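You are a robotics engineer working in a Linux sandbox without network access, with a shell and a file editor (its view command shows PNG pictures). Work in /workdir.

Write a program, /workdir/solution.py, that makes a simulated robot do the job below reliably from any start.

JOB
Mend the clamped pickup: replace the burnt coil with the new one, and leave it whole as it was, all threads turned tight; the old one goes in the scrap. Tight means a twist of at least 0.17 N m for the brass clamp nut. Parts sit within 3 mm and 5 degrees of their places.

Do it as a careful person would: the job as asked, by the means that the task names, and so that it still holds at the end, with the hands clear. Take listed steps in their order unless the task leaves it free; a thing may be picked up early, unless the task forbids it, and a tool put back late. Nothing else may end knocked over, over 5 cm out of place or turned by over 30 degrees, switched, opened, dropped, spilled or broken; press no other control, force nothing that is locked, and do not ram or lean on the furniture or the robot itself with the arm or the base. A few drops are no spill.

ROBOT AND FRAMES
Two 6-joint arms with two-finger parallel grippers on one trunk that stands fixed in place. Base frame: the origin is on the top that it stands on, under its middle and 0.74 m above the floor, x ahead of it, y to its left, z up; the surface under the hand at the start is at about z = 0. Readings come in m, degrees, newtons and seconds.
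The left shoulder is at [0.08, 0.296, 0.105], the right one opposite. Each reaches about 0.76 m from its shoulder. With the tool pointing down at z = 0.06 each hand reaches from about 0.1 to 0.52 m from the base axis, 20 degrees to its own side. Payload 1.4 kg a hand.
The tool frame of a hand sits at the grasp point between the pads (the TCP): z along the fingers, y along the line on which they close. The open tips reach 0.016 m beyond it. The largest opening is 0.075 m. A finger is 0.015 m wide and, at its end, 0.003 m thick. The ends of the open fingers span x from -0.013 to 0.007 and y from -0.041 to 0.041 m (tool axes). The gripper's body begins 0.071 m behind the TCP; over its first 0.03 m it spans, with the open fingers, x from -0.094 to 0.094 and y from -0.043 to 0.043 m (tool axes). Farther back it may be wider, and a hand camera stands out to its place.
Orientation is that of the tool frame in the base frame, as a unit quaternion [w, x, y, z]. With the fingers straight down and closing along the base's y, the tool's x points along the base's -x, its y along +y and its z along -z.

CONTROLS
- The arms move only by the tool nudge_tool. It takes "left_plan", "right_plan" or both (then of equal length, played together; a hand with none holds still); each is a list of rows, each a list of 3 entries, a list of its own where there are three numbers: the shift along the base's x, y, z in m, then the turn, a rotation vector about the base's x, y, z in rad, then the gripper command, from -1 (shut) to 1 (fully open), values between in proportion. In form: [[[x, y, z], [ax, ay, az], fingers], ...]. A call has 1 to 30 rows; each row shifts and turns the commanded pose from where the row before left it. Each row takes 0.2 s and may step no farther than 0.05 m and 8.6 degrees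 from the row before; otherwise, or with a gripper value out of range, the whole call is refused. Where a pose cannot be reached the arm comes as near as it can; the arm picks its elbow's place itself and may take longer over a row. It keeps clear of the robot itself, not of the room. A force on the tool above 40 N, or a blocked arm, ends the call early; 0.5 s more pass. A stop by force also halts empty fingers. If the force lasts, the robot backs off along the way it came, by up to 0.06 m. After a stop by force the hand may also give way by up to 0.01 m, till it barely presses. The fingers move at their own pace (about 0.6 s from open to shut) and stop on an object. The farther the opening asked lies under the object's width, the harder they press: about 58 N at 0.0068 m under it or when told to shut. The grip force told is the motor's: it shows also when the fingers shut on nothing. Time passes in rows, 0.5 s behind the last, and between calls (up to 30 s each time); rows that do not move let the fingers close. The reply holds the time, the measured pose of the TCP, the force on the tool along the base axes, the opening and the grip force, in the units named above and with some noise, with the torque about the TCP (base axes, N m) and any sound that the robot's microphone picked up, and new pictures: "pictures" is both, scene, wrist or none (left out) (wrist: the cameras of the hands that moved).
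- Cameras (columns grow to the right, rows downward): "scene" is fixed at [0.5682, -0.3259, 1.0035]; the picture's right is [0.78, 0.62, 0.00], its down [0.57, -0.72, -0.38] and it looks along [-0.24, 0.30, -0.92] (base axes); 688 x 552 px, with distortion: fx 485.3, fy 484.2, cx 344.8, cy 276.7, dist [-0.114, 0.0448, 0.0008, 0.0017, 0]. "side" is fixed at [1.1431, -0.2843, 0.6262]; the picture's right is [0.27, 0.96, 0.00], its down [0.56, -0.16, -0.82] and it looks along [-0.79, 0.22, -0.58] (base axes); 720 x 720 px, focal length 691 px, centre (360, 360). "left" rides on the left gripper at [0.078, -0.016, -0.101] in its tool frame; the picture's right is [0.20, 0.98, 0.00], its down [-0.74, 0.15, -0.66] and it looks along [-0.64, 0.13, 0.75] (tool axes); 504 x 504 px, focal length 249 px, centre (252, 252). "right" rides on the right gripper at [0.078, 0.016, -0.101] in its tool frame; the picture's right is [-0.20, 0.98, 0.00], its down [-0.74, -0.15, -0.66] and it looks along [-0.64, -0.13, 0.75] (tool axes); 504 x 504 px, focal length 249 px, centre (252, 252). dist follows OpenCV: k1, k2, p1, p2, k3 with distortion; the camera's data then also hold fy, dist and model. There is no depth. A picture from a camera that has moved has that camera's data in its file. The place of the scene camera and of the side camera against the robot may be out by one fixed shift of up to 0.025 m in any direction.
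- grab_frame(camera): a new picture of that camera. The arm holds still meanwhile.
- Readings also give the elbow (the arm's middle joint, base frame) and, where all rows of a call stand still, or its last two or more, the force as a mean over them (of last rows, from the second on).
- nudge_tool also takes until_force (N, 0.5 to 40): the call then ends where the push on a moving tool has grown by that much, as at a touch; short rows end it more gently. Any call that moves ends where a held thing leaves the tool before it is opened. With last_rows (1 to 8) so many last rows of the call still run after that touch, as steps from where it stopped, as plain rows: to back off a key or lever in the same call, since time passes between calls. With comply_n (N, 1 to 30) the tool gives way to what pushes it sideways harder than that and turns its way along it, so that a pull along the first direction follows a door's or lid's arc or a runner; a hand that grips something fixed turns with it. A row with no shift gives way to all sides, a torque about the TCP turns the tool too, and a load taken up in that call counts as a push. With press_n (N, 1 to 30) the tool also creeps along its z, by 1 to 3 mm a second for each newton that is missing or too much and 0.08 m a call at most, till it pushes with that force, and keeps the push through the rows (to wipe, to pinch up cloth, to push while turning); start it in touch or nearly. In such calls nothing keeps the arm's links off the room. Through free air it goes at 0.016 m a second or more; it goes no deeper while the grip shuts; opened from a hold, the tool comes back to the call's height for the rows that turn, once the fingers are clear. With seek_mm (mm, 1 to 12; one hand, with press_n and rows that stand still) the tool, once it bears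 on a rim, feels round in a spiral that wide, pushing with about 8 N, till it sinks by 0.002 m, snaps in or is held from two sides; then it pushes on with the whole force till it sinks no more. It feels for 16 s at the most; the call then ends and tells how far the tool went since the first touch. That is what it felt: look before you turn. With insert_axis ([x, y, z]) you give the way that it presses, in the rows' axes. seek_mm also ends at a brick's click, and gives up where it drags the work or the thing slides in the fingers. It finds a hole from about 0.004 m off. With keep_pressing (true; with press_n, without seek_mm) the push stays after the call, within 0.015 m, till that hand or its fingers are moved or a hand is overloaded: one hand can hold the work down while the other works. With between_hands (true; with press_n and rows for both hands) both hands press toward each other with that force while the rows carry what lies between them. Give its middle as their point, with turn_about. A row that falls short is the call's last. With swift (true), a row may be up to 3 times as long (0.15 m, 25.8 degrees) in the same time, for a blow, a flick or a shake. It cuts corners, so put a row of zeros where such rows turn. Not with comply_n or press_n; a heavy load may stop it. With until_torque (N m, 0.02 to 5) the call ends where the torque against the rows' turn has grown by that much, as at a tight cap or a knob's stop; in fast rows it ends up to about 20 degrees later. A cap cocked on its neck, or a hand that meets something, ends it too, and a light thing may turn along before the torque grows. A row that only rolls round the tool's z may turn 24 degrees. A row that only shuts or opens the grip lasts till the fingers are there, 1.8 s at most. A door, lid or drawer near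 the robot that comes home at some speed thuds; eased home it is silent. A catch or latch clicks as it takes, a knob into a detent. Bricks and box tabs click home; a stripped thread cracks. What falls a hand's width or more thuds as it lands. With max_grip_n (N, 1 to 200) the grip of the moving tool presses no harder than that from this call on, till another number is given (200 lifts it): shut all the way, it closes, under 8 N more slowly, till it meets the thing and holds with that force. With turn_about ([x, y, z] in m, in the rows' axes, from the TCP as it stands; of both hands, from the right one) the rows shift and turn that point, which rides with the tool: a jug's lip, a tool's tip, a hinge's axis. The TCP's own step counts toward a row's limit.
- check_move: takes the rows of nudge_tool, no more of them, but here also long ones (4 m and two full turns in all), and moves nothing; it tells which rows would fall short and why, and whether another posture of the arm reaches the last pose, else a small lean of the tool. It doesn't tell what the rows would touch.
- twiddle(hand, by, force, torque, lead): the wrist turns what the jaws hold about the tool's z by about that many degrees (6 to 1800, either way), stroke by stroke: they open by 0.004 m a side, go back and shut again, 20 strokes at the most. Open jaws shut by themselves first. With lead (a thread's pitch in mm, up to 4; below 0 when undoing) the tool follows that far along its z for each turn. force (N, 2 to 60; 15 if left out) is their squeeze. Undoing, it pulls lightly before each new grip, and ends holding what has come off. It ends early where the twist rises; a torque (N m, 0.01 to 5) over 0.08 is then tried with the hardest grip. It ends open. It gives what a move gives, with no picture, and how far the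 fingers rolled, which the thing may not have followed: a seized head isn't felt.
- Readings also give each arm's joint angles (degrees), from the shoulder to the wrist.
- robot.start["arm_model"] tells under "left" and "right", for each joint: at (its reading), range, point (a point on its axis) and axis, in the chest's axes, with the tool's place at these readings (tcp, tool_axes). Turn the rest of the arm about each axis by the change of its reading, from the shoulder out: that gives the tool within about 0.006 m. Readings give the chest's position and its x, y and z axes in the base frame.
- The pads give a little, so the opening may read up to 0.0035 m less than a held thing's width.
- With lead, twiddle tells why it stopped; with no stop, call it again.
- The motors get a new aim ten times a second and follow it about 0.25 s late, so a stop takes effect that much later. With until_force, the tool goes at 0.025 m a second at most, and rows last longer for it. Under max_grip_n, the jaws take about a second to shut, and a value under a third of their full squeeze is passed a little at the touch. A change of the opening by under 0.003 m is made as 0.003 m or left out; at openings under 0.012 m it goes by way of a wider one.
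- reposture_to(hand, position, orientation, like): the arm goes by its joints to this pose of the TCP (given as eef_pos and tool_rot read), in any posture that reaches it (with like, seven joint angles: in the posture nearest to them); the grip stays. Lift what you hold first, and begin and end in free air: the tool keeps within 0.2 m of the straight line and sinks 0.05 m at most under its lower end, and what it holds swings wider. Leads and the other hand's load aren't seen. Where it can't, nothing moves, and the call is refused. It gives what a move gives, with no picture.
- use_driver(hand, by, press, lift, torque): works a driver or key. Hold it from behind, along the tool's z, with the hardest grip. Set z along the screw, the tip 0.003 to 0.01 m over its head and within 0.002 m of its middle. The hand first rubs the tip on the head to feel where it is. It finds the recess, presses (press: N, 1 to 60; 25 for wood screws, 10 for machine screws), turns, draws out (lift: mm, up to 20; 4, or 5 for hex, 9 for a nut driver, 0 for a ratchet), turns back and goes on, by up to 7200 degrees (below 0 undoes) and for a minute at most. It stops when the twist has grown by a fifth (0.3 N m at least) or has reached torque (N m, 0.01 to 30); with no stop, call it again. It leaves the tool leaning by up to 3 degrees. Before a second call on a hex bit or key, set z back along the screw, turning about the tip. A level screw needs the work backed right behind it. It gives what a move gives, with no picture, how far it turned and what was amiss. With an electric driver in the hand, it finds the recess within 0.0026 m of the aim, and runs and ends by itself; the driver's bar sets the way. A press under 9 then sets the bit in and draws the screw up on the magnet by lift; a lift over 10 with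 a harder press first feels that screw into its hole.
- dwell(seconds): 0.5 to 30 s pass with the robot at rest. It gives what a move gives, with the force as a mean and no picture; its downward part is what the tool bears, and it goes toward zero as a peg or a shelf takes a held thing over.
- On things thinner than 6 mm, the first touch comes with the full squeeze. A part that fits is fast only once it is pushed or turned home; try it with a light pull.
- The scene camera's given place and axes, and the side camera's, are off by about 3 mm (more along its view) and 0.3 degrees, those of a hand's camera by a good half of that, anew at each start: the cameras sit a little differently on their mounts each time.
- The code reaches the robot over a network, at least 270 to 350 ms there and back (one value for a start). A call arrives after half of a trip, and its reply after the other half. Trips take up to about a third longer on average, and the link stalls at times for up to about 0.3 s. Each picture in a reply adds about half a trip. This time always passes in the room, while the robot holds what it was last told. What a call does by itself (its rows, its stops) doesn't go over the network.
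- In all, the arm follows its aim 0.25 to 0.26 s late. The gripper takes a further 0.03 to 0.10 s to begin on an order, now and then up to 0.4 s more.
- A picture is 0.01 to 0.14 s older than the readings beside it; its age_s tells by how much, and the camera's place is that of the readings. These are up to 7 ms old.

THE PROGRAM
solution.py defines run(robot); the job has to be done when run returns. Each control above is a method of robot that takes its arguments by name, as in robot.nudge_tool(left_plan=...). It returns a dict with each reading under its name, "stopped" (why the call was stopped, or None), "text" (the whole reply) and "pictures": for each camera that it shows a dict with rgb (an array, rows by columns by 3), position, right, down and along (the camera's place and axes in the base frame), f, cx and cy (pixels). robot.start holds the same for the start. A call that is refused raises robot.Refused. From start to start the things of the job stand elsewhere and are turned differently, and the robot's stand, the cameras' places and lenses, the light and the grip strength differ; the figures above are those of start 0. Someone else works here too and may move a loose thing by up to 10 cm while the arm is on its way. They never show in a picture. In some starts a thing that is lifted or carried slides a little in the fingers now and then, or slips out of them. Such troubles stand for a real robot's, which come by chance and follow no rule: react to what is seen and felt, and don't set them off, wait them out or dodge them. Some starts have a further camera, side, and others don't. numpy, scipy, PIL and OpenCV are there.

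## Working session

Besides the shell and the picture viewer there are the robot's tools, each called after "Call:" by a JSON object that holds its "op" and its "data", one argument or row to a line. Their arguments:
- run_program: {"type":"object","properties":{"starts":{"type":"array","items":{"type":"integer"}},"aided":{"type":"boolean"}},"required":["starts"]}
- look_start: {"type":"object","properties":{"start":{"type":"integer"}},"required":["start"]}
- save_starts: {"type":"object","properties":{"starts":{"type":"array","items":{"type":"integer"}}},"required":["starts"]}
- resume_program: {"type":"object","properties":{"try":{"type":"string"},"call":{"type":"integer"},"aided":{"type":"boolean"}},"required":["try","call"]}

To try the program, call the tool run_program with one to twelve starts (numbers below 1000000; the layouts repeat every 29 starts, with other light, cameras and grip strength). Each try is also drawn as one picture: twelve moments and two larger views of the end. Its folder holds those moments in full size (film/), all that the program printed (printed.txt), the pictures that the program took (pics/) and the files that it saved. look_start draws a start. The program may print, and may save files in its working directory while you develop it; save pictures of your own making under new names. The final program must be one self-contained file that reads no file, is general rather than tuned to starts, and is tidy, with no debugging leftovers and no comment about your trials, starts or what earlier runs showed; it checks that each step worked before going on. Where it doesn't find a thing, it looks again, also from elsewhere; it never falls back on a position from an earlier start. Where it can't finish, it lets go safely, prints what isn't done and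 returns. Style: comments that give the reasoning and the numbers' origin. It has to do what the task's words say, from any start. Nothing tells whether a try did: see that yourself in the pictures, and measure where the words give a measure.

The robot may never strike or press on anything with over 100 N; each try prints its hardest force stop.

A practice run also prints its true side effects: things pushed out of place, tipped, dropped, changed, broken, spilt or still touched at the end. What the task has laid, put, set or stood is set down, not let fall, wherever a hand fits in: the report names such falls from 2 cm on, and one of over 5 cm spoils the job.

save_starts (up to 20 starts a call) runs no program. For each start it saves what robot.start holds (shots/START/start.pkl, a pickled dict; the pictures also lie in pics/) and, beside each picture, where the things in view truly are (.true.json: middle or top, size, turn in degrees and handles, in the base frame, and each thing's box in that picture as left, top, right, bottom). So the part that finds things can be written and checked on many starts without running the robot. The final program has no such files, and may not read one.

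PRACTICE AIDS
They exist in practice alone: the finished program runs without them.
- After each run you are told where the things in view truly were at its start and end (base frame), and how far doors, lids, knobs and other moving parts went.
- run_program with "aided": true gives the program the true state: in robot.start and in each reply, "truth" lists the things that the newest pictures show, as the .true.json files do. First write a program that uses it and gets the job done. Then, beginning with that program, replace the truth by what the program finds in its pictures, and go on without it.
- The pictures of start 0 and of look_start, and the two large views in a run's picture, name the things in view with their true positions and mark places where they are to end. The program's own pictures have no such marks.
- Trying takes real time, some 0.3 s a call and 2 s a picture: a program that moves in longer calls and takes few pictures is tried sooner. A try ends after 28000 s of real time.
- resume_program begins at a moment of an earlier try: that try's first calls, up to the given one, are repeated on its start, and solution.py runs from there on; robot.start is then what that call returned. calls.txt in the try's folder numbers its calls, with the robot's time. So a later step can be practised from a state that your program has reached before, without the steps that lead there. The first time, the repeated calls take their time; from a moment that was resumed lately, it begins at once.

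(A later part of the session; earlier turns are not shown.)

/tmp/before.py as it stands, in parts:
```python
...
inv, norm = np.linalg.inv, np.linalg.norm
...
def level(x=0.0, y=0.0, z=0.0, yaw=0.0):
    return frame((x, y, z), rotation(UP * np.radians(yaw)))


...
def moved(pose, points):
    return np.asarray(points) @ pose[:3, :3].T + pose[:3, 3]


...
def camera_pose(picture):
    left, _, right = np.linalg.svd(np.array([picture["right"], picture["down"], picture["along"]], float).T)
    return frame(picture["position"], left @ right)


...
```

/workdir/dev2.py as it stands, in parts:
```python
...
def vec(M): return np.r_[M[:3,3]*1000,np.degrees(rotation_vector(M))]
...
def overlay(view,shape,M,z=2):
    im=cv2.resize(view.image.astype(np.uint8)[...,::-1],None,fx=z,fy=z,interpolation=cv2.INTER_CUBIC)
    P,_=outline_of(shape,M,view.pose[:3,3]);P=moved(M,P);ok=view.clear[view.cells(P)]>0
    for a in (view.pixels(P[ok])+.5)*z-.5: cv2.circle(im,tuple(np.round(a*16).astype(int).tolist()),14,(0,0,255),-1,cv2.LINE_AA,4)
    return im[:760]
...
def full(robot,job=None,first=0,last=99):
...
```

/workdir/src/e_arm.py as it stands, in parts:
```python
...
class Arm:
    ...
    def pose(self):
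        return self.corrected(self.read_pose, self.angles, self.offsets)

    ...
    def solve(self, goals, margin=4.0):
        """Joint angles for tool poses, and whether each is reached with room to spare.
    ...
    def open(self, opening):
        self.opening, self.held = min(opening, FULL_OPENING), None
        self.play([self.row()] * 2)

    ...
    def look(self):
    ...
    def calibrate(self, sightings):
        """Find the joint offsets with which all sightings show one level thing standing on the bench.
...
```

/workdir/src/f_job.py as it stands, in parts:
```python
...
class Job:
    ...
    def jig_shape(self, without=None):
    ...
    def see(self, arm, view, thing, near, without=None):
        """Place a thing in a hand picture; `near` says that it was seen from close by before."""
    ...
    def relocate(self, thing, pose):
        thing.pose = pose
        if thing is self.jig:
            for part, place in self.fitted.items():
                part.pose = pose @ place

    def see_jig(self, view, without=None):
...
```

View /workdir/m284a.png

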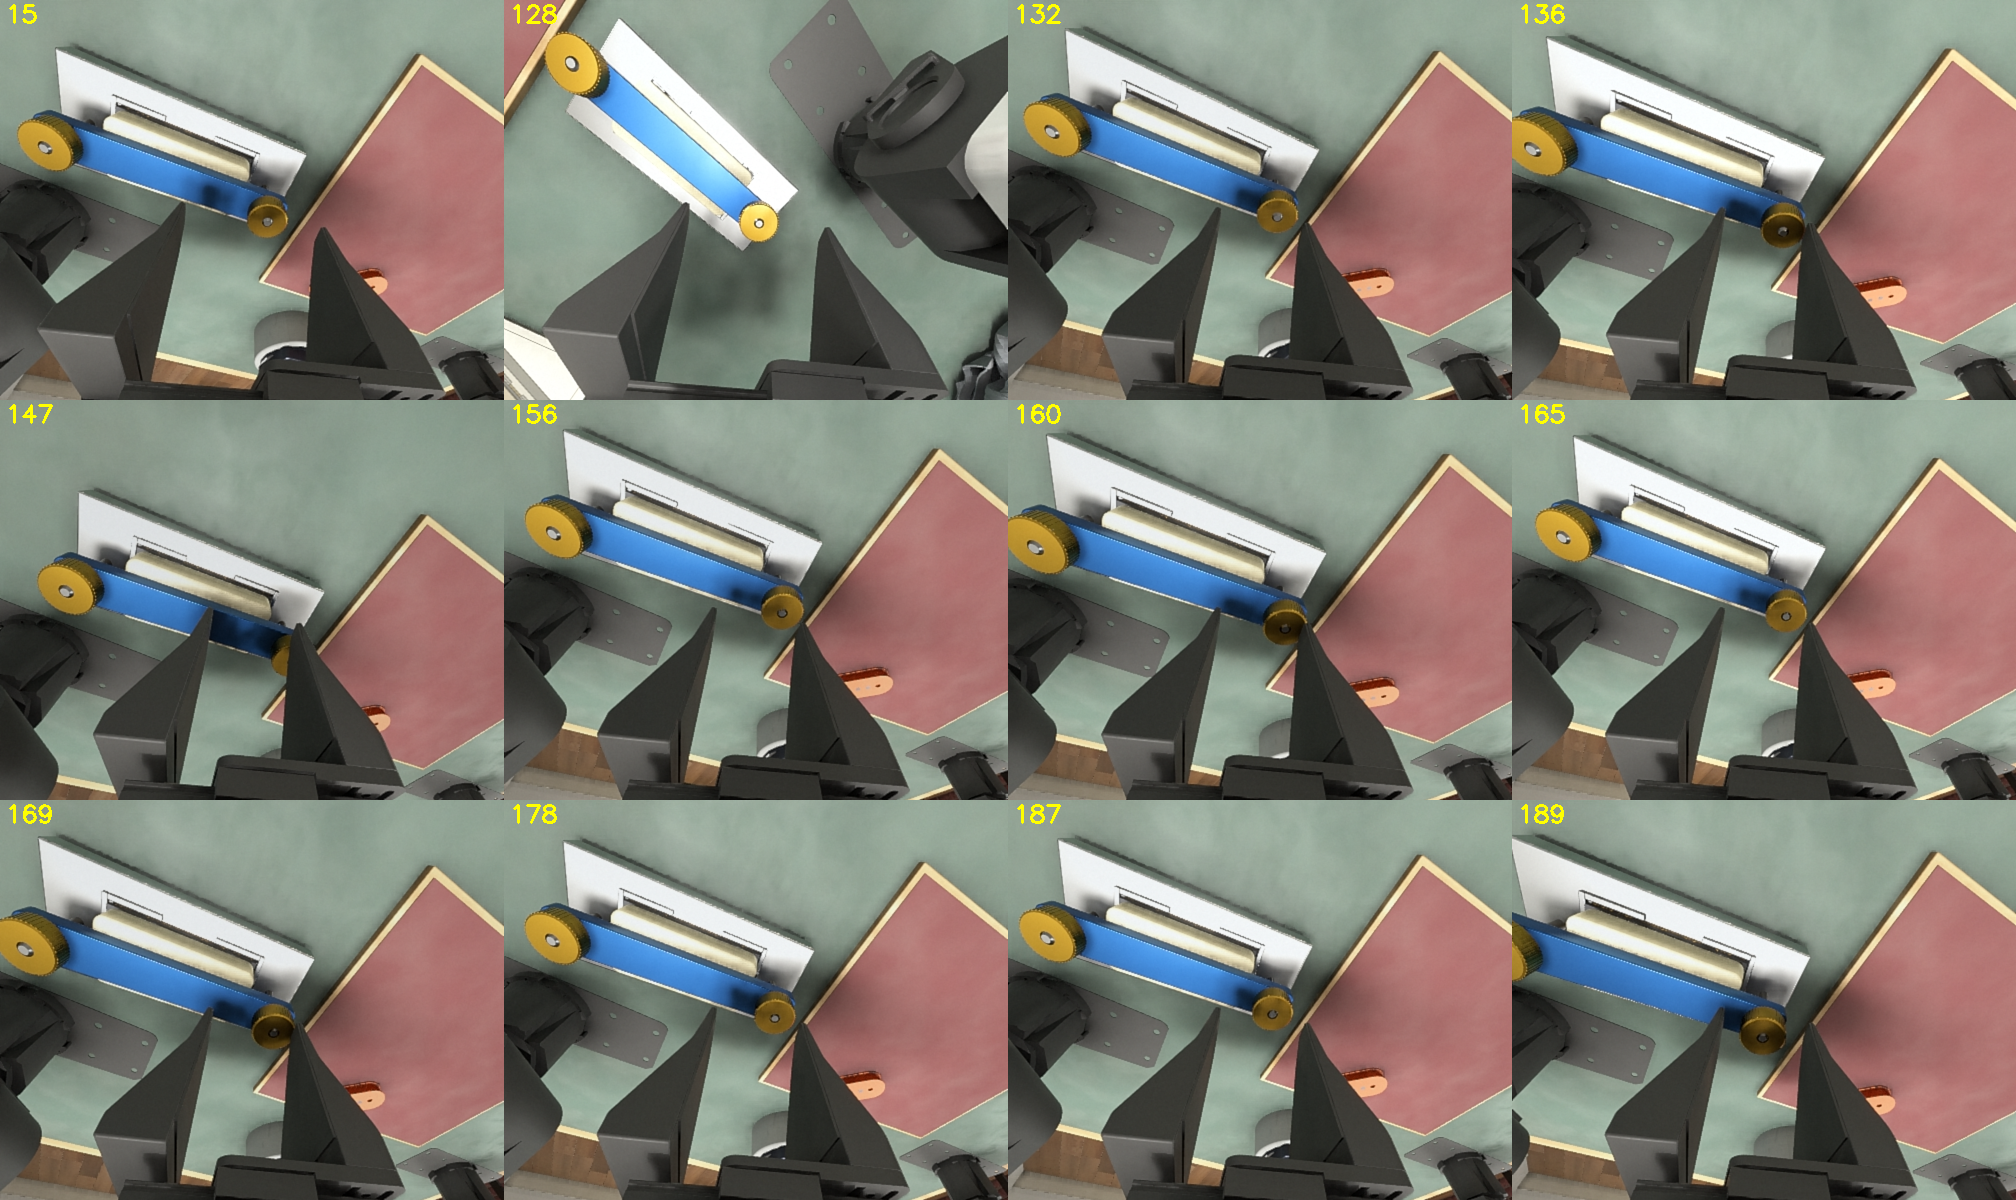

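View /workdir/m284b.png

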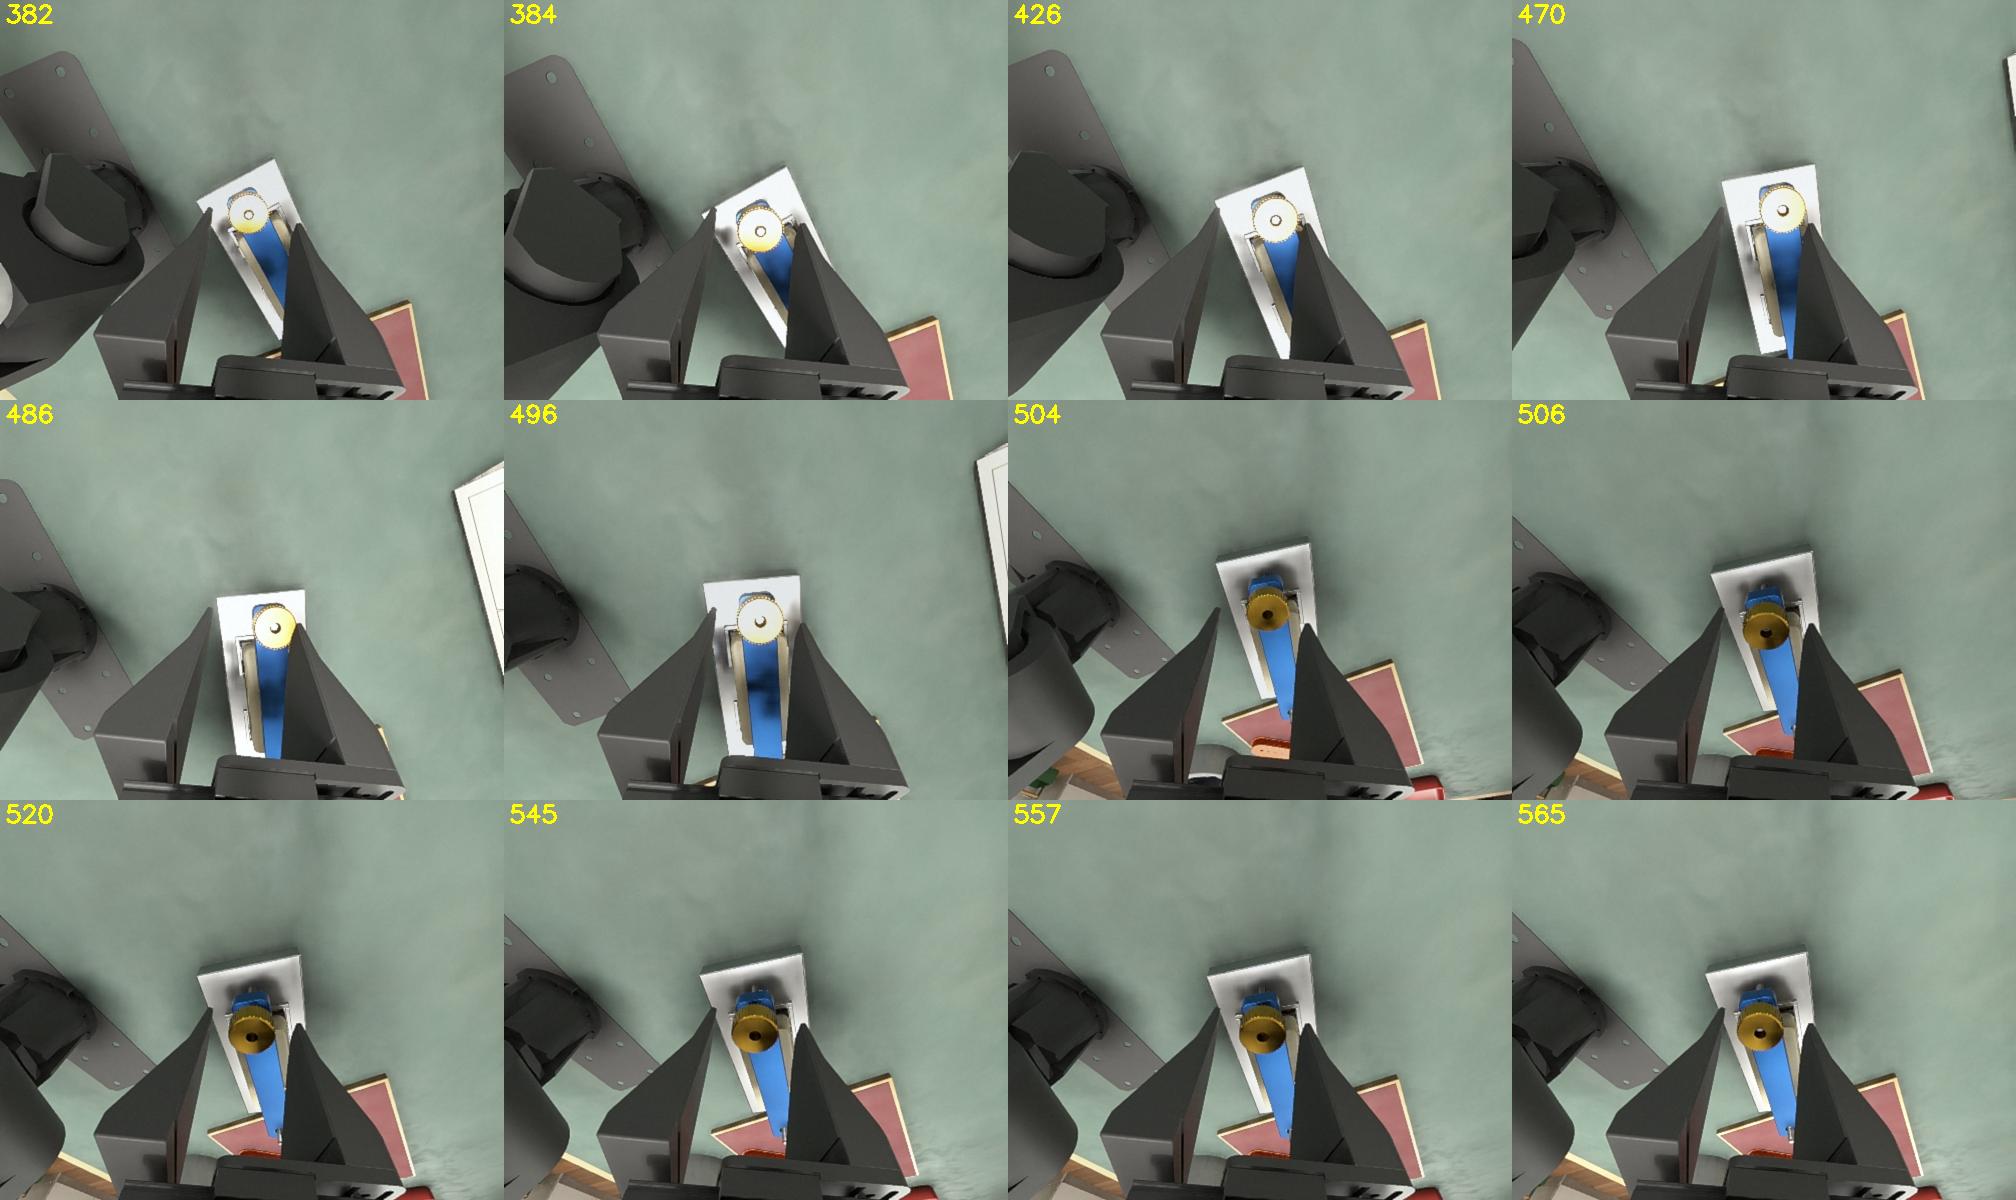

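```bash
cd /workdir && sed -n 880,1078p solution.py; sed -n 1425,1468p solution.py
```

```text
        self.scene_shift = np.zeros(3)
        self.bench_views = []
        self.turns = dict.fromkeys(self.nuts, 0.0)  # how far each nut has been counted off the bar
        self.roll_ranges = {}
        self.surveyed = False

    def other(self, arm):
        return self.arms[arm is self.arms[0]]

    def nearer_arm(self, thing):
        return min(self.arms, key=lambda arm: norm(arm.pivots[0, :2] - thing.pose[:2, 3]))

    # ------------------------------------------------------------ finding things

    def fixed_view(self, camera):
        picture = self.robot.grab_frame(camera=camera)["pictures"][camera]
        view = View(picture, frame(self.scene_shift * (camera == "scene")) @ camera_pose(picture))
        view.earlier = View(self.robot.start["pictures"][camera], view.pose)
        return view

    def jig_shape(self, without=None):
        shape = list(JIG)
        if self.cover not in self.fitted:
            shape += MAGNETS + PINS
        for part, pose in self.fitted.items():
            if part is not without:
                shape += placed(part.shape, pose)
        return shape

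    def spot(self, view, thing, low=(0, -0.6), high=(0.95, 0.6)):
        """The best place for a thing in a wide view and its merit, which is about 1.8 for a clear sight."""
        found = []
        for shape in reversed(thing.shapes if thing.astray else [thing.shape]):
            thing.lie(shape)
            for pose, merit in patches(view, thing, low, high, 5):
                if merit > 0.3 and self.is_possible(view, thing, pose) and not is_printed(view, thing, pose):
                    pose, match = locate(view, self.jig_shape() if thing is self.jig else shape, pose,
                                         spread(6, 1, 0.5, 4))
                    if thing is self.jig:  # glare may leave nothing of it but the outline
                        match = (match + fit(view, JIG[:1], pose, pose, spread(2, 1, 0.5, 2), reaches=(2, 1.5))[1]) / 2
                    if thing.handled and view.earlier:  # what was there before is hardly a part moved since
                        match -= 0.5 * edge_match(view.earlier, shape, pose)
                    found.append((pose, merit + match))
        return max(found, key=lambda pair: pair[1], default=(None, 0))

    def taken(self, view, pose, thing):
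        """Whether what shows at this pose is another part of the same shape."""
        top = moved(pose, UP * thing.height)
        width = thing.width * view.focal[0] / norm(top - view.pose[:3, 3])
        return any(norm(view.pixels(moved(other.pose, UP * other.height)) - view.pixels(top)) < 0.7 * width
                   for other in self.parts
                   if other is not thing and other.shapes is thing.shapes and other.pose is not None)

    def outlooks(self):
        """Views of the bench: the fixed cameras', then more with each arm swung to the middle."""
        yield from map(self.fixed_view, self.cameras)
        for arm in self.arms:
            self.make_way(arm)
            inward = -45 * np.sign(arm.pivots[0, 1])
            for roll in (0, 70, -70):
                goal = level(*arm.pivots[0, :2], 0.16, inward) @ level(0.28, yaw=roll) @ DOWN
                if arm.is_clear(goal):
                    arm.travel(goal, TRAVEL)
                    yield arm.look()
                    if roll == 0:
                        yield from map(self.fixed_view, self.cameras)

    def find(self, thing):
        """Search the bench. A poorer sight counts only after every outlook has been tried."""
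        best = (None, 0)
        for view in self.outlooks():
            best = max(best, self.spot(view, thing), key=lambda pair: pair[1])
            if best[1] > 1.5:
                break
        if best[1] < 1.15:
            thing.astray = thing in self.parts
            raise Mishap(f"the {thing.name} is nowhere to be seen")
        thing.pose = levelled(best[0])

    def is_possible(self, view, thing, pose):
        """Rule out fits that are seen edge on, as those match any line, or that lie in or on another thing."""
        eye = moved(inv(pose), view.pose[:3, 3])
        in_jig = (thing is not self.jig and self.jig.pose is not None
                  and self.jig.lies_under(pose, 0) and pose[2, 3] < 0.012)
        too_steep = tilt_of(pose) > (45 if thing.astray else 30)
        return eye[2] > 0.25 * norm(eye) and not (too_steep or in_jig or self.taken(view, pose, thing))

    def sighting(self, arm, view, thing, guess, doubt, without=None):
        """A thing's best pose near a guess, and how well it matches."""
        others = [block for part in (arm.held, without) if part for block in placed(part.shape, part.pose)]
        if thing is self.jig:
            pose, match = locate(view, self.jig_shape(without), guess, doubt, others)
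        else:
            jig = placed(self.jig_shape(), self.jig.pose) if self.jig.pose is not None else []
            pose, match = locate(view, thing.shape, guess, doubt, others + jig)
            match += 0.25 * colour_match(view, thing, pose) - 0.05  # shadow takes away edges, but hardly the colour
            if thing.astray and jig and is_phantom(view, thing, pose, jig):
                match = 0
        return pose, match * self.is_possible(view, thing, pose)

    def see(self, arm, view, thing, near, without=None):
        """Place a thing in a hand picture; `near` says that it was seen from close by before."""
        if thing.astray:
            return self.see_fallen(arm, view, thing)
        # One picture tells depth and tilt poorly, so a calibrated arm is trusted for them.
        last = levelled(thing.pose) if tilt_of(thing.pose) < 7 else thing.pose
        height, tilt = (2, 0.6) if arm.calibrated else (3, 3)
        if arm.calibrated and thing is self.jig:
            last[2, 3], height, tilt = 0, 0.6, 0.25
        pose, match = self.sighting(arm, view, thing, last, spread(2.5, height, tilt, 1.5), without)
        stayed = match > (LIKELY if near else (LIKELY + SURE) / 2) and norm(pose[:3, 3] - last[:3, 3]) < 0.006
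        if match < (SURE if stayed else CLEAR):
            floor = last[2, 3] * (last[2, 3] > 0.015 and thing in self.parts)
            guesses = [guess for guess, merit in patches(view, thing, last[:2, 3] - 0.2, last[:2, 3] + 0.2, 3, floor)
                       if merit > 0.4 and self.is_possible(view, thing, guess)]
            doubt = {self.jig: spread(12, height if arm.calibrated else 6, tilt, 5),
                     self.tray: spread(15, 12, 3, 5)}.get(thing, spread(12, 5, 8, 0.1 if thing.round else 5))
            for guess in [last] + guesses:
                if match < SURE or (match < CLEAR and norm(guess[:3, 3] - pose[:3, 3]) < 0.05):
                    other, better = self.sighting(arm, view, thing, turned_like(guess, last), doubt, without)
                    if better > max(match + 0.1, SURE):
                        pose, match, stayed = other, better, False
        if thing is self.tray:  # its floor's edges look like its rim from farther off, so try it nearer
            sight = (view.pose - pose)[:3, 3] / norm((view.pose - pose)[:3, 3])
            nearer = [self.sighting(arm, view, thing, frame(gap * sight) @ levelled(pose), spread(6, 4, 3, 2))
                      for gap in (0.012, 0.024)]
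            pose, match = max([(pose, match), *nearer], key=lambda pair: pair[1])
        if match < SURE and not stayed:
            return False
        self.relocate(thing, levelled(pose) if thing is self.tray else pose)
        return True

    def see_fallen(self, arm, view, part):
        """Place a part that may lie any way up, on the bench or on the jig, flat or leaning."""
        last, found = part.pose, [(0, part.shape, part.pose)]
        for floors in ((), (0.003, 0.022, 0.04, 0.055)):
            for shape in part.shapes:
                part.lie(shape)
                guesses = [] if floors else [last]
                for floor in floors:
                    guesses += [turned_like(guess, last) for guess, merit
                                in patches(view, part, last[:2, 3] - 0.2, last[:2, 3] + 0.2, 5, floor)
                                if merit > 0.25 and self.is_possible(view, part, guess)
                                and (floor < BOARD_TOP or self.jig.lies_under(guess, 0.02))][:2]
                for guess in guesses:
                    doubt = spread(6, 5, 8, 0.1 if part.round else 5) * [1, 1, 1, 2.5 if floors else 1, 1, 1]
                    pose, match = self.sighting(arm, view, part, guess, doubt)
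                    found.append((match - tilt_of(pose) / 400, shape, pose))  # lying flat is likelier
            match, shape, pose = max(found, key=lambda entry: entry[0])
            if match > 0.9:
                break
        part.lie(shape)
        if match > SURE:
            part.pose = pose
            if part in self.nuts and part.upright:
                self.check_stud(part)
        return match > SURE

    def check_stud(self, nut):
        """A nut that has fallen onto its stud may have caught the thread, so it counts as started and is not pulled."""
        x, y, z = moved(inv(self.jig.pose @ nut.seat), nut.pose[:3, 3])
        if np.hypot(x, y) < 0.004 and abs(z - THREAD_LENGTH) < 0.0045:
            self.fitted[nut], self.turns[nut] = lifted(nut.seat, THREAD_LENGTH), THREAD_LENGTH / PITCH
            nut.astray, nut.leads = False, 0

    def relocate(self, thing, pose):
        thing.pose = pose
        if thing is self.jig:
            for part, place in self.fitted.items():
                part.pose = pose @ place

    def see_jig(self, view, without=None):
        if not self.see(self.arm, view, self.jig, True, without):
            self.jig.pose = None
            raise Mishap("the jig is not where it was")
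        if self.bar in self.fitted:  # the nuts drag the bar about, so the jig's own edges tell best where its studs are
            others = [Placed(part.shape[0], part.pose) for part in (*self.fitted, self.arm.held) if part]
            standing = level(*self.jig.pose[:2, 3], 0, yaw_of(self.jig.pose))
            pose, match = fit(view, JIG, self.jig.pose, standing, spread(2.5, 0.6, 0.25, 1.5), others)
            if match > SURE:
                self.relocate(self.jig, pose)

    def see_held(self, arm, view):
        """The pads fix a held thing sideways; along them it may have slid or tipped.

        Edges behind it can draw a fit aside, so only a clearly better one replaces the last.
        """
        thing = arm.held
        pose = last = arm.pose @ arm.grasp
        match = max(edge_match(view, thing.shape, last), LIKELY - 0.1)
        doubt = np.r_[0.003, 0.001, 0.003, np.radians([1.5, 3 if thing.round else 5, 1.5])]
        for widening in (1, np.array([3, 1, 2, 1, 3, 1])):
            other, better = locate(view, thing.shape, last, doubt * widening)
            if better > match + 0.1:
                pose, match = other, better
            if match > SURE:
                break
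        thing.pose, arm.grasp = pose, inv(arm.pose) @ pose

        self.make_way(self.arm)
        goals = [self.jig.pose @ grip_pose(0.11, yaw) for yaw in range(0, 360, 30)]
        index = self.choose(self.arm, goals, abs(self.arm.solve(goals)[0][:, 5] - roll) / 30)
        if index is None:
            raise Mishap("the jig is out of reach")
        self.arm.travel(goals[index], TRAVEL)
        return self.arm.look()

    def survey(self):
        """Find the jig, and learn the nearer arm's errors from pictures of it in the poses it will work in."""
        if self.surveyed:
            return
        if self.jig.pose is None:
            self.find(self.jig)
        from_afar = self.jig.pose
        arm = self.arm = self.nearer_arm(self.jig)
        arm.calibrated = False
        for near in (False, True):
            view = self.overlook()
            if not self.see(arm, view, self.jig, near):
                self.jig.pose = None
                raise Mishap("the jig is not where it seemed to be")
            sightings = [(arm.read_pose, arm.angles, inv(arm.pose) @ self.jig.pose)]
            self.jig.pose = arm.calibrate(sightings)
        pictures = [(view, sightings[0])]
        for nut in self.nuts:
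            low, high = self.roll_range(nut)
            for yaw in (low, (low + high) / 2, high):
                arm.travel(self.over_nut(nut, yaw, 0.022), 0.09)
                view = arm.look()
                if self.see(arm, view, self.jig, near=False):
                    sightings.append((arm.read_pose, arm.angles, inv(arm.pose) @ self.jig.pose))
                    pictures.append((view, sightings[-1]))
                    self.jig.pose = arm.calibrate(sightings)
        if len(sightings) < 3:
            raise Mishap("the jig shows too poorly")
        self.surveyed = arm.calibrated = True
        for view, (read_pose, angles, _) in pictures:
            view.pose = arm.corrected(read_pose, angles, arm.offsets) @ arm.mount
        self.bench_views = [view for view, _ in pictures]
        self.relocate(self.jig, self.jig.pose)
        shift = self.jig.pose[:3, 3] - from_afar[:3, 3]
        if norm(shift) < 0.035:
            self.scene_shift += shift
```

```bash
cd /workdir && cat src/d_vision.py
```

```text
# ---------------------------------------------------------------- seeing

EDGE_DIRECTIONS = 12
STRONG_EDGE = 12.0  # grey levels a pixel; the grain and the mat's mottle stay under about 8
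GLARE = 225  # the cameras' white lies between 235 and 255


def camera_pose(picture):
    left, _, right = np.linalg.svd(np.array([picture["right"], picture["down"], picture["along"]], float).T)
    return frame(picture["position"], left @ right)


class View:
    """A picture with the pose that its camera is believed to have had."""

    def __init__(self, picture, pose):
        self.image, self.pose = picture["rgb"].astype(np.float32), pose
        self.focal = np.array([picture["f"], picture.get("fy", picture["f"])])
        self.centre = np.array([picture["cx"], picture["cy"]]) - 0.5
        self.distortion = picture.get("dist")
        self.clear = np.pad(np.ones(np.array(self.image.shape[:2]) - 6, np.uint8), 3)
        self.earlier = None  # of a fixed camera: its view before the job began

    def pixels(self, points):
        local = moved(inv(self.pose), points)
        flat = np.clip(local[..., :2] / np.maximum(local[..., 2:], 1e-3), -1.5, 1.5)
        if self.distortion is not None:
            k1, k2, p1, p2, k3 = self.distortion
            x, y = flat[..., :1], flat[..., 1:]
            r = x * x + y * y
            skew = [2 * p1 * x * y + p2 * (r + 2 * x * x), p1 * (r + 2 * y * y) + 2 * p2 * x * y]
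            flat = flat * (1 + r * (k1 + r * (k2 + r * k3))) + np.concatenate(skew, axis=-1)
        return flat * self.focal + self.centre

    def cells(self, points):
        """Row and column of each point; what is out of the picture falls on its blanked border."""
        pixels = np.clip(np.rint(self.pixels(points)), 0, np.array(self.clear.shape[::-1]) - 1).astype(int)
        return pixels[..., 1], pixels[..., 0]

    def blank(self, polygon):
        corners = np.rint(self.pixels(polygon)).astype(np.int32)
        cv2.fillPoly(self.clear, [corners], 0)
        cv2.polylines(self.clear, [corners], True, 0, 7)

    def trace(self, pose, points, directions):
        """Pixels of edge points, with the edges' unit normals there."""
        pixels = self.pixels(moved(pose, points))
        along = self.pixels(moved(pose, points + 1e-4 * directions)) - pixels
        return pixels, along[:, ::-1] * [-1, 1] / (norm(along, axis=1, keepdims=True) + 1e-12)

    def nearest_edges(self, pixels, normals, reach):
        """Distance along each normal to the likeliest edge within `reach` pixels, and its strength."""
        offsets = steps(reach + 1, 0.5)
        line = pixels[:, None] + offsets[:, None] * normals[:, None]
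        profile = 0
        for side in (-1, 0, 1):
            places = (line + side * (normals[:, ::-1] * [1, -1])[:, None]).astype(np.float32)
            profile += cv2.remap(self.image, places, None, cv2.INTER_CUBIC, borderMode=cv2.BORDER_REPLICATE) / 3
        slope = norm(profile[:, 2:] - profile[:, :-2], axis=2)
        before, here, after, offsets = slope[:, :-2], slope[:, 1:-1], slope[:, 2:], offsets[2:-2]
        merit = (here >= before) * (here > after) * np.minimum(here, 80) ** 0.7 * np.exp(-(offsets / reach) ** 2)
        best = np.arange(len(pixels)), merit.argmax(axis=1)
        bend = np.minimum(before[best] - 2 * here[best] + after[best], -1e-6)
        found = merit[best] > 0
        return (offsets[best[1]] + 0.25 * (before[best] - after[best]) / bend) * found, here[best] * found

    @cached_property
    def edge_maps(self):
        """For each direction, how surely an edge with that normal passes near each pixel."""
        smooth = cv2.GaussianBlur(self.image, (0, 0), 1)
        right, down = cv2.Sobel(smooth, -1, 1, 0) / 8, cv2.Sobel(smooth, -1, 0, 1) / 8
        angles = np.arange(EDGE_DIRECTIONS, dtype=np.float32) * np.pi / EDGE_DIRECTIONS
        maps = np.array([norm(right * np.cos(angle) + down * np.sin(angle), axis=2) for angle in angles])
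        maps = np.clip((maps - 2) / 10, 0, 1) * (maps / (maps.max(axis=0) + 1e-6)) ** 8
        maps = np.array([cv2.GaussianBlur(cv2.dilate(one, np.ones((3, 3))), (0, 0), 1.5) for one in maps])
        return np.where(self.clear, maps, 0.25)

    @cached_property
    def colours(self):
        """Log of red and of blue over green, and the brightness, each against the green mat's."""
        image = cv2.GaussianBlur(self.image, (0, 0), 0.8) + 4
        red, blue = np.log(image[..., 0] / image[..., 1]), np.log(image[..., 2] / image[..., 1])
        light = image.max(axis=2)
        # Colour casts run from blue to yellow, so they leave the sum of the two nearly alone.
        mat = (red + blue < -0.11) & (abs(red - blue) < 0.22) & (red < -0.02) & (light > 50)
        if mat.sum() < 2000:
            return red + 0.11, blue + 0.09, light / 130
        return red - np.median(red[mat]), blue - np.median(blue[mat]), light / np.median(light[mat])

    def share(self, colour, points):
        """Whether each point has the colour (1 or 0); not a number where it is out of sight."""
        cells = self.cells(points)
        return np.where(self.clear[cells], colour(*(layer[cells] for layer in self.colours)), np.nan)


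def likely_poses(view, shape, guess, doubt, others=(), count=4):
    """Try a grid of poses within two standard deviations and keep those with most edges in place."""
    pixel = norm(guess[:3, 3] - view.pose[:3, 3]) / view.focal[0]
    step = max(3 * pixel, doubt[:2].min() / 9)
    shifts = grid(*map(steps, 2 * doubt[:3], (step, step, 2 * step))).reshape(-1, 3) @ guess[:3, :3].T
    turns = grid(*map(steps, 2 * doubt[3:], np.radians((7, 5, 3.5)))).reshape(-1, 3)
    points, directions = outline_of(shape, guess, view.pose[:3, 3], others)
    found = []
    for turn in turns if len(points) else ():
        pose = guess @ frame(axes=rotation(turn))
        few = slice(None, None, 1 + len(points) // 100)
        _, normals = view.trace(pose, points[few], directions[few])
        bins = np.rint(np.arctan2(normals[:, 1], normals[:, 0]) / np.pi * EDGE_DIRECTIONS).astype(int)
        rows, columns = view.cells(moved(pose, points[few]) + shifts[:, None])
        merit = view.edge_maps[bins % EDGE_DIRECTIONS, rows, columns].mean(axis=1)
        found.append((merit.max(), frame(shifts[merit.argmax()]) @ pose))
    return [pose for _, pose in sorted(found, key=lambda pair: -pair[0])[:count]]


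def fit(view, shape, start, guess, doubt, others=(), reaches=(6, 4, 3, 2, 1.5, 1.5)):
    """Pull a shape's edges onto the picture's; returns the pose and the share of edges that match."""
    pose = start
    for reach in reaches:
        points, directions = outline_of(shape, pose, view.pose[:3, 3], others)
        seen = view.clear[view.cells(moved(pose, points))] > 0
        if seen.sum() < max(15, 0.25 * len(points)):
            return pose, 0.0
        points = points[seen]
        pixels, normals = view.trace(pose, points, directions[seen])
        gaps, strength = view.nearest_edges(pixels, normals, reach)
        slopes = np.stack([np.sum((view.pixels(moved(pose @ twist(1e-5 * axis), points)) - pixels) * normals, axis=1)
                           for axis in np.eye(6)], axis=1) / 1e-5
        strayed, change = untwist(inv(guess) @ pose), np.zeros(6)
        for _ in range(6):
            weights = np.clip((strength - 8) / 30, 0, 1) / (1 + ((gaps - slopes @ change) / (0.3 * reach)) ** 2) ** 2
            change = np.linalg.solve(slopes.T * weights @ slopes + np.diag(doubt ** -2.0),
                                     slopes.T @ (weights * gaps) - strayed / doubt ** 2)
        pose = pose @ twist(change)
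    return pose, np.mean((abs(gaps - slopes @ change) < 1) & (strength > STRONG_EDGE))


def locate(view, shape, guess, doubt, others=()):
    starts = [guess] + likely_poses(view, shape, guess, doubt, others)
    return max((fit(view, shape, start, guess, doubt, others) for start in starts), key=lambda pair: pair[1])


def edge_match(view, shape, pose):
    """The share of a shape's edges that match with the pose just as it is."""
    return fit(view, shape, pose, pose, np.full(6, 1e-6), reaches=(2,))[1]


def colour_match(view, thing, pose):
    """How much more of the thing's colour shows just inside its top rim than just outside."""
    block = thing.shape[0]
    inside, outside = (view.share(thing.colour, moved(pose, block.points + UP * block.top + gap * block.normals))
                       for gap in (-0.003, 0.005))
    return max(0, np.nansum(inside - outside)) / max(10, np.isfinite(inside - outside).sum())


def is_printed(view, thing, pose):
    """The leaflet shows the parts too, but with paper all round them."""
    half = np.array([thing.length, thing.width]) / 2
    around = grid(*map(steps, half + 0.024, (0.004, 0.004)), 0).reshape(-1, 3)
    shares = view.share(paper, moved(pose, around[(abs(around[:, :2]) > half + 0.008).any(axis=1)]))
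    return np.nansum(shares) > 0.75 * np.isfinite(shares).sum()


def is_phantom(view, thing, pose, blocks):
    """Whether a fit lacks the thing's colour, or the blocks' edges that it should hide show through it."""
    eye = view.pose[:3, 3]
    top = grid(steps(thing.length / 2 - 0.003, 0.002), steps(thing.width / 2 - 0.003, 0.002), thing.height)
    top = moved(pose, top.reshape(-1, 3))
    # Glare can wash out all of a thing's colour, but against the blocks it may as well be theirs.
    washed_out = np.median(view.image[view.cells(top)], axis=1) > GLARE
    washed_out &= ~np.any([block.hides(eye, 2 * top - eye, 0.004) for block in blocks], axis=0)
    hidden = np.any([block.hides(eye, top, 0.002) for block in blocks], axis=0)
    coloured = np.maximum(view.share(thing.colour, top), washed_out)[~hidden]
    if np.nansum(coloured) <= 0.2 * np.isfinite(coloured).sum():
        return True
    points, directions = outline_of(blocks, np.eye(4), eye)
    behind = np.any([block.hides(eye, points, -0.002) for block in placed(thing.shape, pose)], axis=0)
    behind &= view.clear[view.cells(points)] > 0
    if behind.sum() < 20:
        return False
    gaps, strength = view.nearest_edges(*view.trace(np.eye(4), points[behind], directions[behind]), 2)
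    return np.mean((abs(gaps) < 1) & (strength > STRONG_EDGE)) > 0.5


def patches(view, thing, low, high, count, floor=0.0):
    """Level poses between two corners where a patch of the thing's size and colour lies at height `floor`."""
    cell, ring = 0.004, 0.014
    points = grid(np.arange(low[0], high[0], cell), np.arange(low[1], high[1], cell), floor + thing.height)[:, :, 0]
    foreign = np.nan_to_num(view.share(not_bench, points), nan=0.5).astype(np.float32)
    own = np.nan_to_num(view.share(thing.colour, points), nan=0.2).astype(np.float32)
    window = grid(*[steps(thing.length / 2 + 2 * ring, cell)] * 2, 0)[:, :, 0]
    yaws, merits = np.arange(0, 1 if thing.round else 180, 7.5), []
    for yaw in yaws:
        outside = (abs(moved(level(yaw=-yaw), window))[..., :2] - [thing.length / 2, thing.width / 2]).max(axis=2)
        box, border = outside < 0, (outside > cell) & (outside < cell + ring)
        merits.append(cv2.filter2D(0.6 * own + 0.4 * foreign, -1, box / box.sum())
                      - cv2.filter2D(0.4 * own + 0.3 * foreign, -1, border / border.sum()))
    best, merit, found = np.argmax(merits, axis=0), np.max(merits, axis=0), []
    for _ in range(count):
        index = np.unravel_index(merit.argmax(), merit.shape)
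        found.append((level(*points[index][:2], floor, yaws[best[index]]), merit[index]))
        merit[norm(points - points[index], axis=2) < 0.6 * thing.length] = -1
    return found
```

Call:
{"op": "save_starts", "data": {
  "starts": [284]
}}

```text
shots/284: start.pkl, pics/000_scene.true.json, pics/000_right.true.json, pics/000_left.true.json, pics/000_side.true.json
```

```bash
cd /workdir && cat rep241b.py | head -50; sed -n 1,84p runs/077_start284/log.txt | grep -v "check" | cut -c1-170
```

```text
import sys,json;sys.path.insert(0,'/workdir')
from dev2 import *
class R: pass
r=R(); r.start=pickle.load(open('shots/241/start.pkl','rb'));r.n=0
Job.note=lambda *a:None
job=Job(r); arm=job.arm=job.arms[0]
d='runs/051_start241/pics/436_left'
pic=json.load(open(d+'.json'));pic['rgb']=cv2.imread(d+'.png')[...,::-1]
view=View(pic,camera_pose(pic))
job.fitted={}
truth=level(0.203,0.214,0,-88.5)
pose,match=locate(view,job.jig_shape(),truth,spread(12,6,3,5));print(match,vec(pose))
view=View(pic,truth@inv(pose)@view.pose)
arm.reply=dict(arm.reply);arm.reply['left_gripper_width']=0.0464
tool=view.pose@inv(arm.mount)
view.clear[BODY_ROW:]=0
for corners in arm.finger_outlines():
    roots=[corners[4]+[0.005,0,-0.025],corners[4]*[0,1,0]+[-0.07,0,-0.07],[-0.07,corners[0,1],-0.05]]
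    view.blank(moved(tool,np.r_[corners,roots]))
arm.calibrated=True
job.jig.pose=truth
job.burnt.pose=level(0.209,0.018,0.009,-88);job.cover.pose=level(0.285,0.345,0,-43);job.bar.pose=level(0.344,0.195,0,-88)
job.nuts[0].pose=level(0.303,0.27);job.nuts[1].pose=level(0.287,0.193)
part=job.coil;part.astray=True
s0=Job.sighting
def s(self,*a,**k):
    p,m=s0(self,*a,**k);print('  ',a[2].upright,vec(p),round(m,2),'colour',round(colour_match(view,a[2],p),2));return p,m

rng=np.random.default_rng(int(sys.argv[1]) if len(sys.argv)>1 else 0)
base=view.pose
arm.is_clear=lambda *a:True
for k in range(14):
    view.pose=base@twist(rng.normal(0,1,6)*spread(1,1,.3,.3))
    job.see_jig(view)
    part.pose=job.jig.pose@part.seat
    ok=job.see_fallen(arm,view,part);print(ok,part.upright,vec(part.pose))
    if ok: cv2.imwrite('rep241.png',overlay(view,part.shape,part.pose))
    if ok:
        grip=job.best_grip(arm,part)
        if grip is None: print('   no grip');continue
        goal=part.pose@grip;room=job.headroom(moved(goal,hand_points(part.width+PLAY)),part).min()
        try: arm.route(*arm.drawn_in([lifted(goal,0.05-min(room,0))]),TRAVEL);print('   route ok',room)
        except Mishap as e: print('   ',e,vec(goal),room)
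[3] cross<travel<overlook t=5.3 l p=[237.4 300.7 200.2] F=[1.7, -1.2, 1.8] M=[-0.03, 0.0, 0.03] w=0.075 j7=-0.2 el=108.0 E=[-43.9 299.1 338. ] lead=[-1.4 -1.4 -0.1]
[4] cross<travel<overlook t=7.5 l p=[180.  212.  126.1] F=[1.0, 0.7, -0.2] M=[-0.03, 0.04, 0.0] w=0.075 j7=9.3 el=119.2 E=[ 10.  331.9 356.9] lead=[ 1.5 -0.6  0.5]
   [5] see jig 0.96 at [180.8 197.1   0.3] yaw 96.0 tilt 3.2
[7] cross<travel<overlook t=11.8 l p=[172.6 197.4 128.1] F=[1.6, -1.5, 1.5] M=[-0.01, 0.0, 0.02] w=0.075 j7=-7.7 el=119.6 E=[ 12.1 349.1 354.1] lead=[ 1.   0.4 -0.3]
   [8] see jig 0.94 at [164.6 199.1  -1. ] yaw 95.9 tilt 1.1
      roll {0: 23}
[10] cross<travel<survey t=19.5 l p=[179.  134.   98.5] F=[0.5, 1.2, -0.5] M=[0.03, -0.06, 0.0] w=0.075 j7=-97.8 el=127.9 E=[ 30.9 368.  351.9] lead=[-0.4 -0.7 -0.2]
   [11] see jig 0.94 at [162.8 203.4   1.3] yaw 96.0 tilt 0.4
[12] cross<travel<survey t=24.5 l p=[176.5 134.3  96. ] F=[0.0, 0.6, -0.3] M=[-0.01, 0.03, -0.06] w=0.075 j7=-0.9 el=118.6 E=[ 49.1 316.  366. ] lead=[ 0.4 -0.   0.1]
   [13] see jig 0.93 at [162.  204.5  -1.2] yaw 96.6 tilt 0.3
[14] cross<travel<survey t=29.7 l p=[180.2 134.4  98.5] F=[-0.7, 0.9, -0.9] M=[0.0, -0.02, -0.05] w=0.075 j7=97.4 el=127.4 E=[  5.8 349.1 351.9] lead=[-0.7 -0.8 -0. ]
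   [15] see jig 0.93 at [162.5 205.8  -0.2] yaw 96.1 tilt 1.0
      roll {0: 1, 10: 3, 15: 5, 20: 10}
[107] cross<travel<survey t=67.7 l p=[168.5 255.7  91.6] F=[-1.1, -0.5, -1.5] M=[-0.04, -0.04, 0.06] w=0.075 j7=-18.0 el=127.5 E=[ 33.8 321.  364. ] lead=[-0.6  0.8  0.2]
   [108] see jig 0.90 at [159.1 209.5  -1.2] yaw 95.9 tilt 1.2
[109] cross<travel<survey t=71.6 l p=[171.8 267.2  90.5] F=[0.4, 0.0, -0.4] M=[0.02, -0.02, 0.01] w=0.075 j7=1.3 el=125.5 E=[ 40.  306.1 366. ] lead=[-0.7 -1.1  0.9]
   [110] see jig 0.96 at [156.8 208.    0.2] yaw 96.2 tilt 1.1
[111] cross<travel<survey t=75.5 l p=[168.  272.9  93.5] F=[1.2, -1.1, 1.1] M=[0.01, 0.02, -0.03] w=0.075 j7=23.3 el=129.0 E=[ 17.1 295.2 361. ] lead=[ 0.9 -1.1 -0.9]
   [112] see jig 0.91 at [158.6 207.   -1.5] yaw 96.5 tilt 1.0
      truth potting jig [0.175, 0.207, 0.033] -84.0 0 [0.16, 0.07, 0.066]
```

```bash
cd /workdir && cat > rep284.py <<'EOF'
import sys,json;sys.path.insert(0,'/workdir')
from dev2 import *
class R: pass
r=R(); r.start=pickle.load(open('shots/284/start.pkl','rb'));r.n=0
job=Job(r); arm=job.arm=job.arms[0];mount0=arm.mount.copy()
def load(n,width):
    d=f'runs/076_start284/pics/{n:03d}_left'
    pic=json.load(open(d+'.json'));pic['rgb']=cv2.imread(d+'.png')[...,::-1]
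    read=camera_pose(pic)@inv(mount0);o=arm.offsets;arm.offsets=np.zeros(6)
    ang=arm.solve([read],-5)[0][0];arm.offsets=o
    rep=dict(r.start);full=np.array(rep['left_joint angles'],float);full[arm.moving]=ang
    rep['left_joint angles']=full;rep['left_eef_pos']=read[:3,3];rep['left_tool_rot']=np.roll(Rotation.from_matrix(read[:3,:3]).as_quat(),1)
    rep['left_gripper_width']=width;arm.reply=rep
    r.grab_frame=lambda camera:{'pictures':{'left':pic}}
    return arm.look()
s0=Job.sighting
def s(self,*a,**k):
    p,m=s0(self,*a,**k);print('      sighting',vec(p),round(m,2));return p,m
Job.sighting=s
job.jig.pose=level(0.178,0.2,0,96);job.relocate(job.jig,job.jig.pose)
ims=[]
for near,n in((False,6),(True,10)):
    view=load(n,0.075);print(n,job.see(arm,view,job.jig,near))
    sightings=[(arm.read_pose,arm.angles,inv(arm.pose)@job.jig.pose)];job.jig.pose=arm.calibrate(sightings);print('  ',vec(job.jig.pose),arm.offsets)
for n in(15,18,21,123,125,128):
    view=load(n,0.075);ok=job.see(arm,view,job.jig,False);print(n,ok);ims.append(overlay(view,job.jig_shape(),job.jig.pose,1)[:400])
    if ok:
        sightings.append((arm.read_pose,arm.angles,inv(arm.pose)@job.jig.pose));job.jig.pose=arm.calibrate(sightings);print('  ',vec(job.jig.pose),arm.offsets)
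arm.calibrated=True;job.relocate(job.jig,job.jig.pose)
for n in(132,136,147,156,160,165,169,178,181,187):
    view=load(n,0.0465);print(n)
    try: job.see_jig(view,job.nuts[0])
    except Mishap as e: print(e);break
    print('  ',vec(job.jig.pose),'nut in tool',1000*moved(inv(arm.pose),job.nuts[0].pose[:3,3]));ims.append(overlay(view,job.jig_shape(),job.jig.pose,1)[:400])
while len(ims)%4: ims.append(np.zeros_like(ims[0]))
cv2.imwrite('m284c.png',np.vstack([np.hstack(ims[i:i+4]) for i in range(0,len(ims),4)]))
EOF
python3 rep284.py
```

```text
      sighting [181.1 197.5   0.1  -3.2  -1.7  96.1] 0.96
6 True
   [164.7 201.7   0.    0.    0.   96.1] [-0.   0.7  0.2  2.1 -1.  -0. ]
      sighting [165.3 200.5   0.2  -0.4  -0.1  96. ] 0.98
10 True
   [164.5 200.9   0.    0.    0.   96. ] [ 0.   0.9  0.2  2.2 -1.  -0. ]
      sighting [161.6 198.7   0.4   0.    1.1  95.9] 0.96
15 True
   [162.4 203.4   0.    0.    0.   96.1] [ 0.   0.4  0.6  2.5 -0.6  0.1]
      sighting [162.1 203.3  -1.7  -0.4   0.4  96.2] 0.91
18 True
   [162.  204.5   0.    0.    0.   96.2] [ 0.   0.3  0.6  2.7 -0.5  0.2]
      sighting [162.7 203.9  -0.3  -1.1   0.   96.4] 0.92
21 True
   [161.6 204.9   0.    0.    0.   96.3] [ 0.   0.4  0.6  2.8 -0.5  0.3]
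      sighting [159.2 208.7  -0.1   1.   -0.9  96.1] 0.97
123 True
   [160.9 204.6   0.    0.    0.   96.4] [ 0.   0.3  0.6  2.7 -0.7  0.4]
      sighting [158.3 206.7  -0.5   1.4  -0.2  96.4] 0.97
125 True
   [160.5 204.2   0.    0.    0.   96.5] [-0.   0.2  0.7  2.6 -0.9  0.4]
      sighting [158.8 205.4  -1.4   0.6   0.9  96.5] 0.94
128 True
   [159.7 204.8   0.    0.    0.   96.5] [ 0.  -0.1  0.8  2.7 -1.   0.4]
132
      sighting [159.7 204.1  -0.2   0.1   0.4  96.2] 0.92
   [160.1 203.6   0.4  -0.1  -0.   96.2] nut in tool [-4.2 10.8 43.2]
136
      sighting [160.2 205.6  -1.    0.1   0.4  97.1] 0.91
   [159.9 205.6  -0.9  -0.    0.   96.7] nut in tool [-4.  10.3 26.5]
147
      sighting [161.3 200.5  -1.1   0.2   0.3  97.6] 0.95
   [161.7 199.2  -0.2  -0.    0.   97.8] nut in tool [-22.3  28.8  23.8]
156
      sighting [162.3 203.   -0.2  -0.1   0.3  98. ] 0.94
   [162.5 202.5   0.4  -0.1  -0.   98. ] nut in tool [ 0.6 15.1 42.3]
160
      sighting [162.6 205.1  -1.1   0.3   0.4  98.5] 0.96
   [162.8 204.9  -0.7  -0.    0.   98.4] nut in tool [-1.2 13.2 27.4]
165
      sighting [162.7 203.7  -0.2  -0.    0.3  98.2] 0.95
   [163.  203.2   0.4  -0.   -0.1  98.2] nut in tool [-3.4 13.7 44.3]
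169
      sighting [162.2 204.8  -1.1   0.2   0.4  98.6] 0.97
   [162.3 204.7  -0.8   0.    0.   98.4] nut in tool [-4.6 11.9 27.3]
178
      sighting [162.3 203.2  -0.4   0.    0.3  98.3] 0.94
   [162.6 202.7   0.3  -0.   -0.   98.3] nut in tool [-5.2 12.  44.2]
181
      sighting [161.9 204.1  -1.3   0.3   0.4  98.6] 0.96
   [161.9 204.   -1.1  -0.    0.1  98.5] nut in tool [-4.7 12.2 27.4]
187
      sighting [162.4 203.3  -0.3  -0.1   0.4  98.3] 0.94
   [162.7 202.8   0.2  -0.   -0.   98.3] nut in tool [-3.7  7.6 45.1]
```

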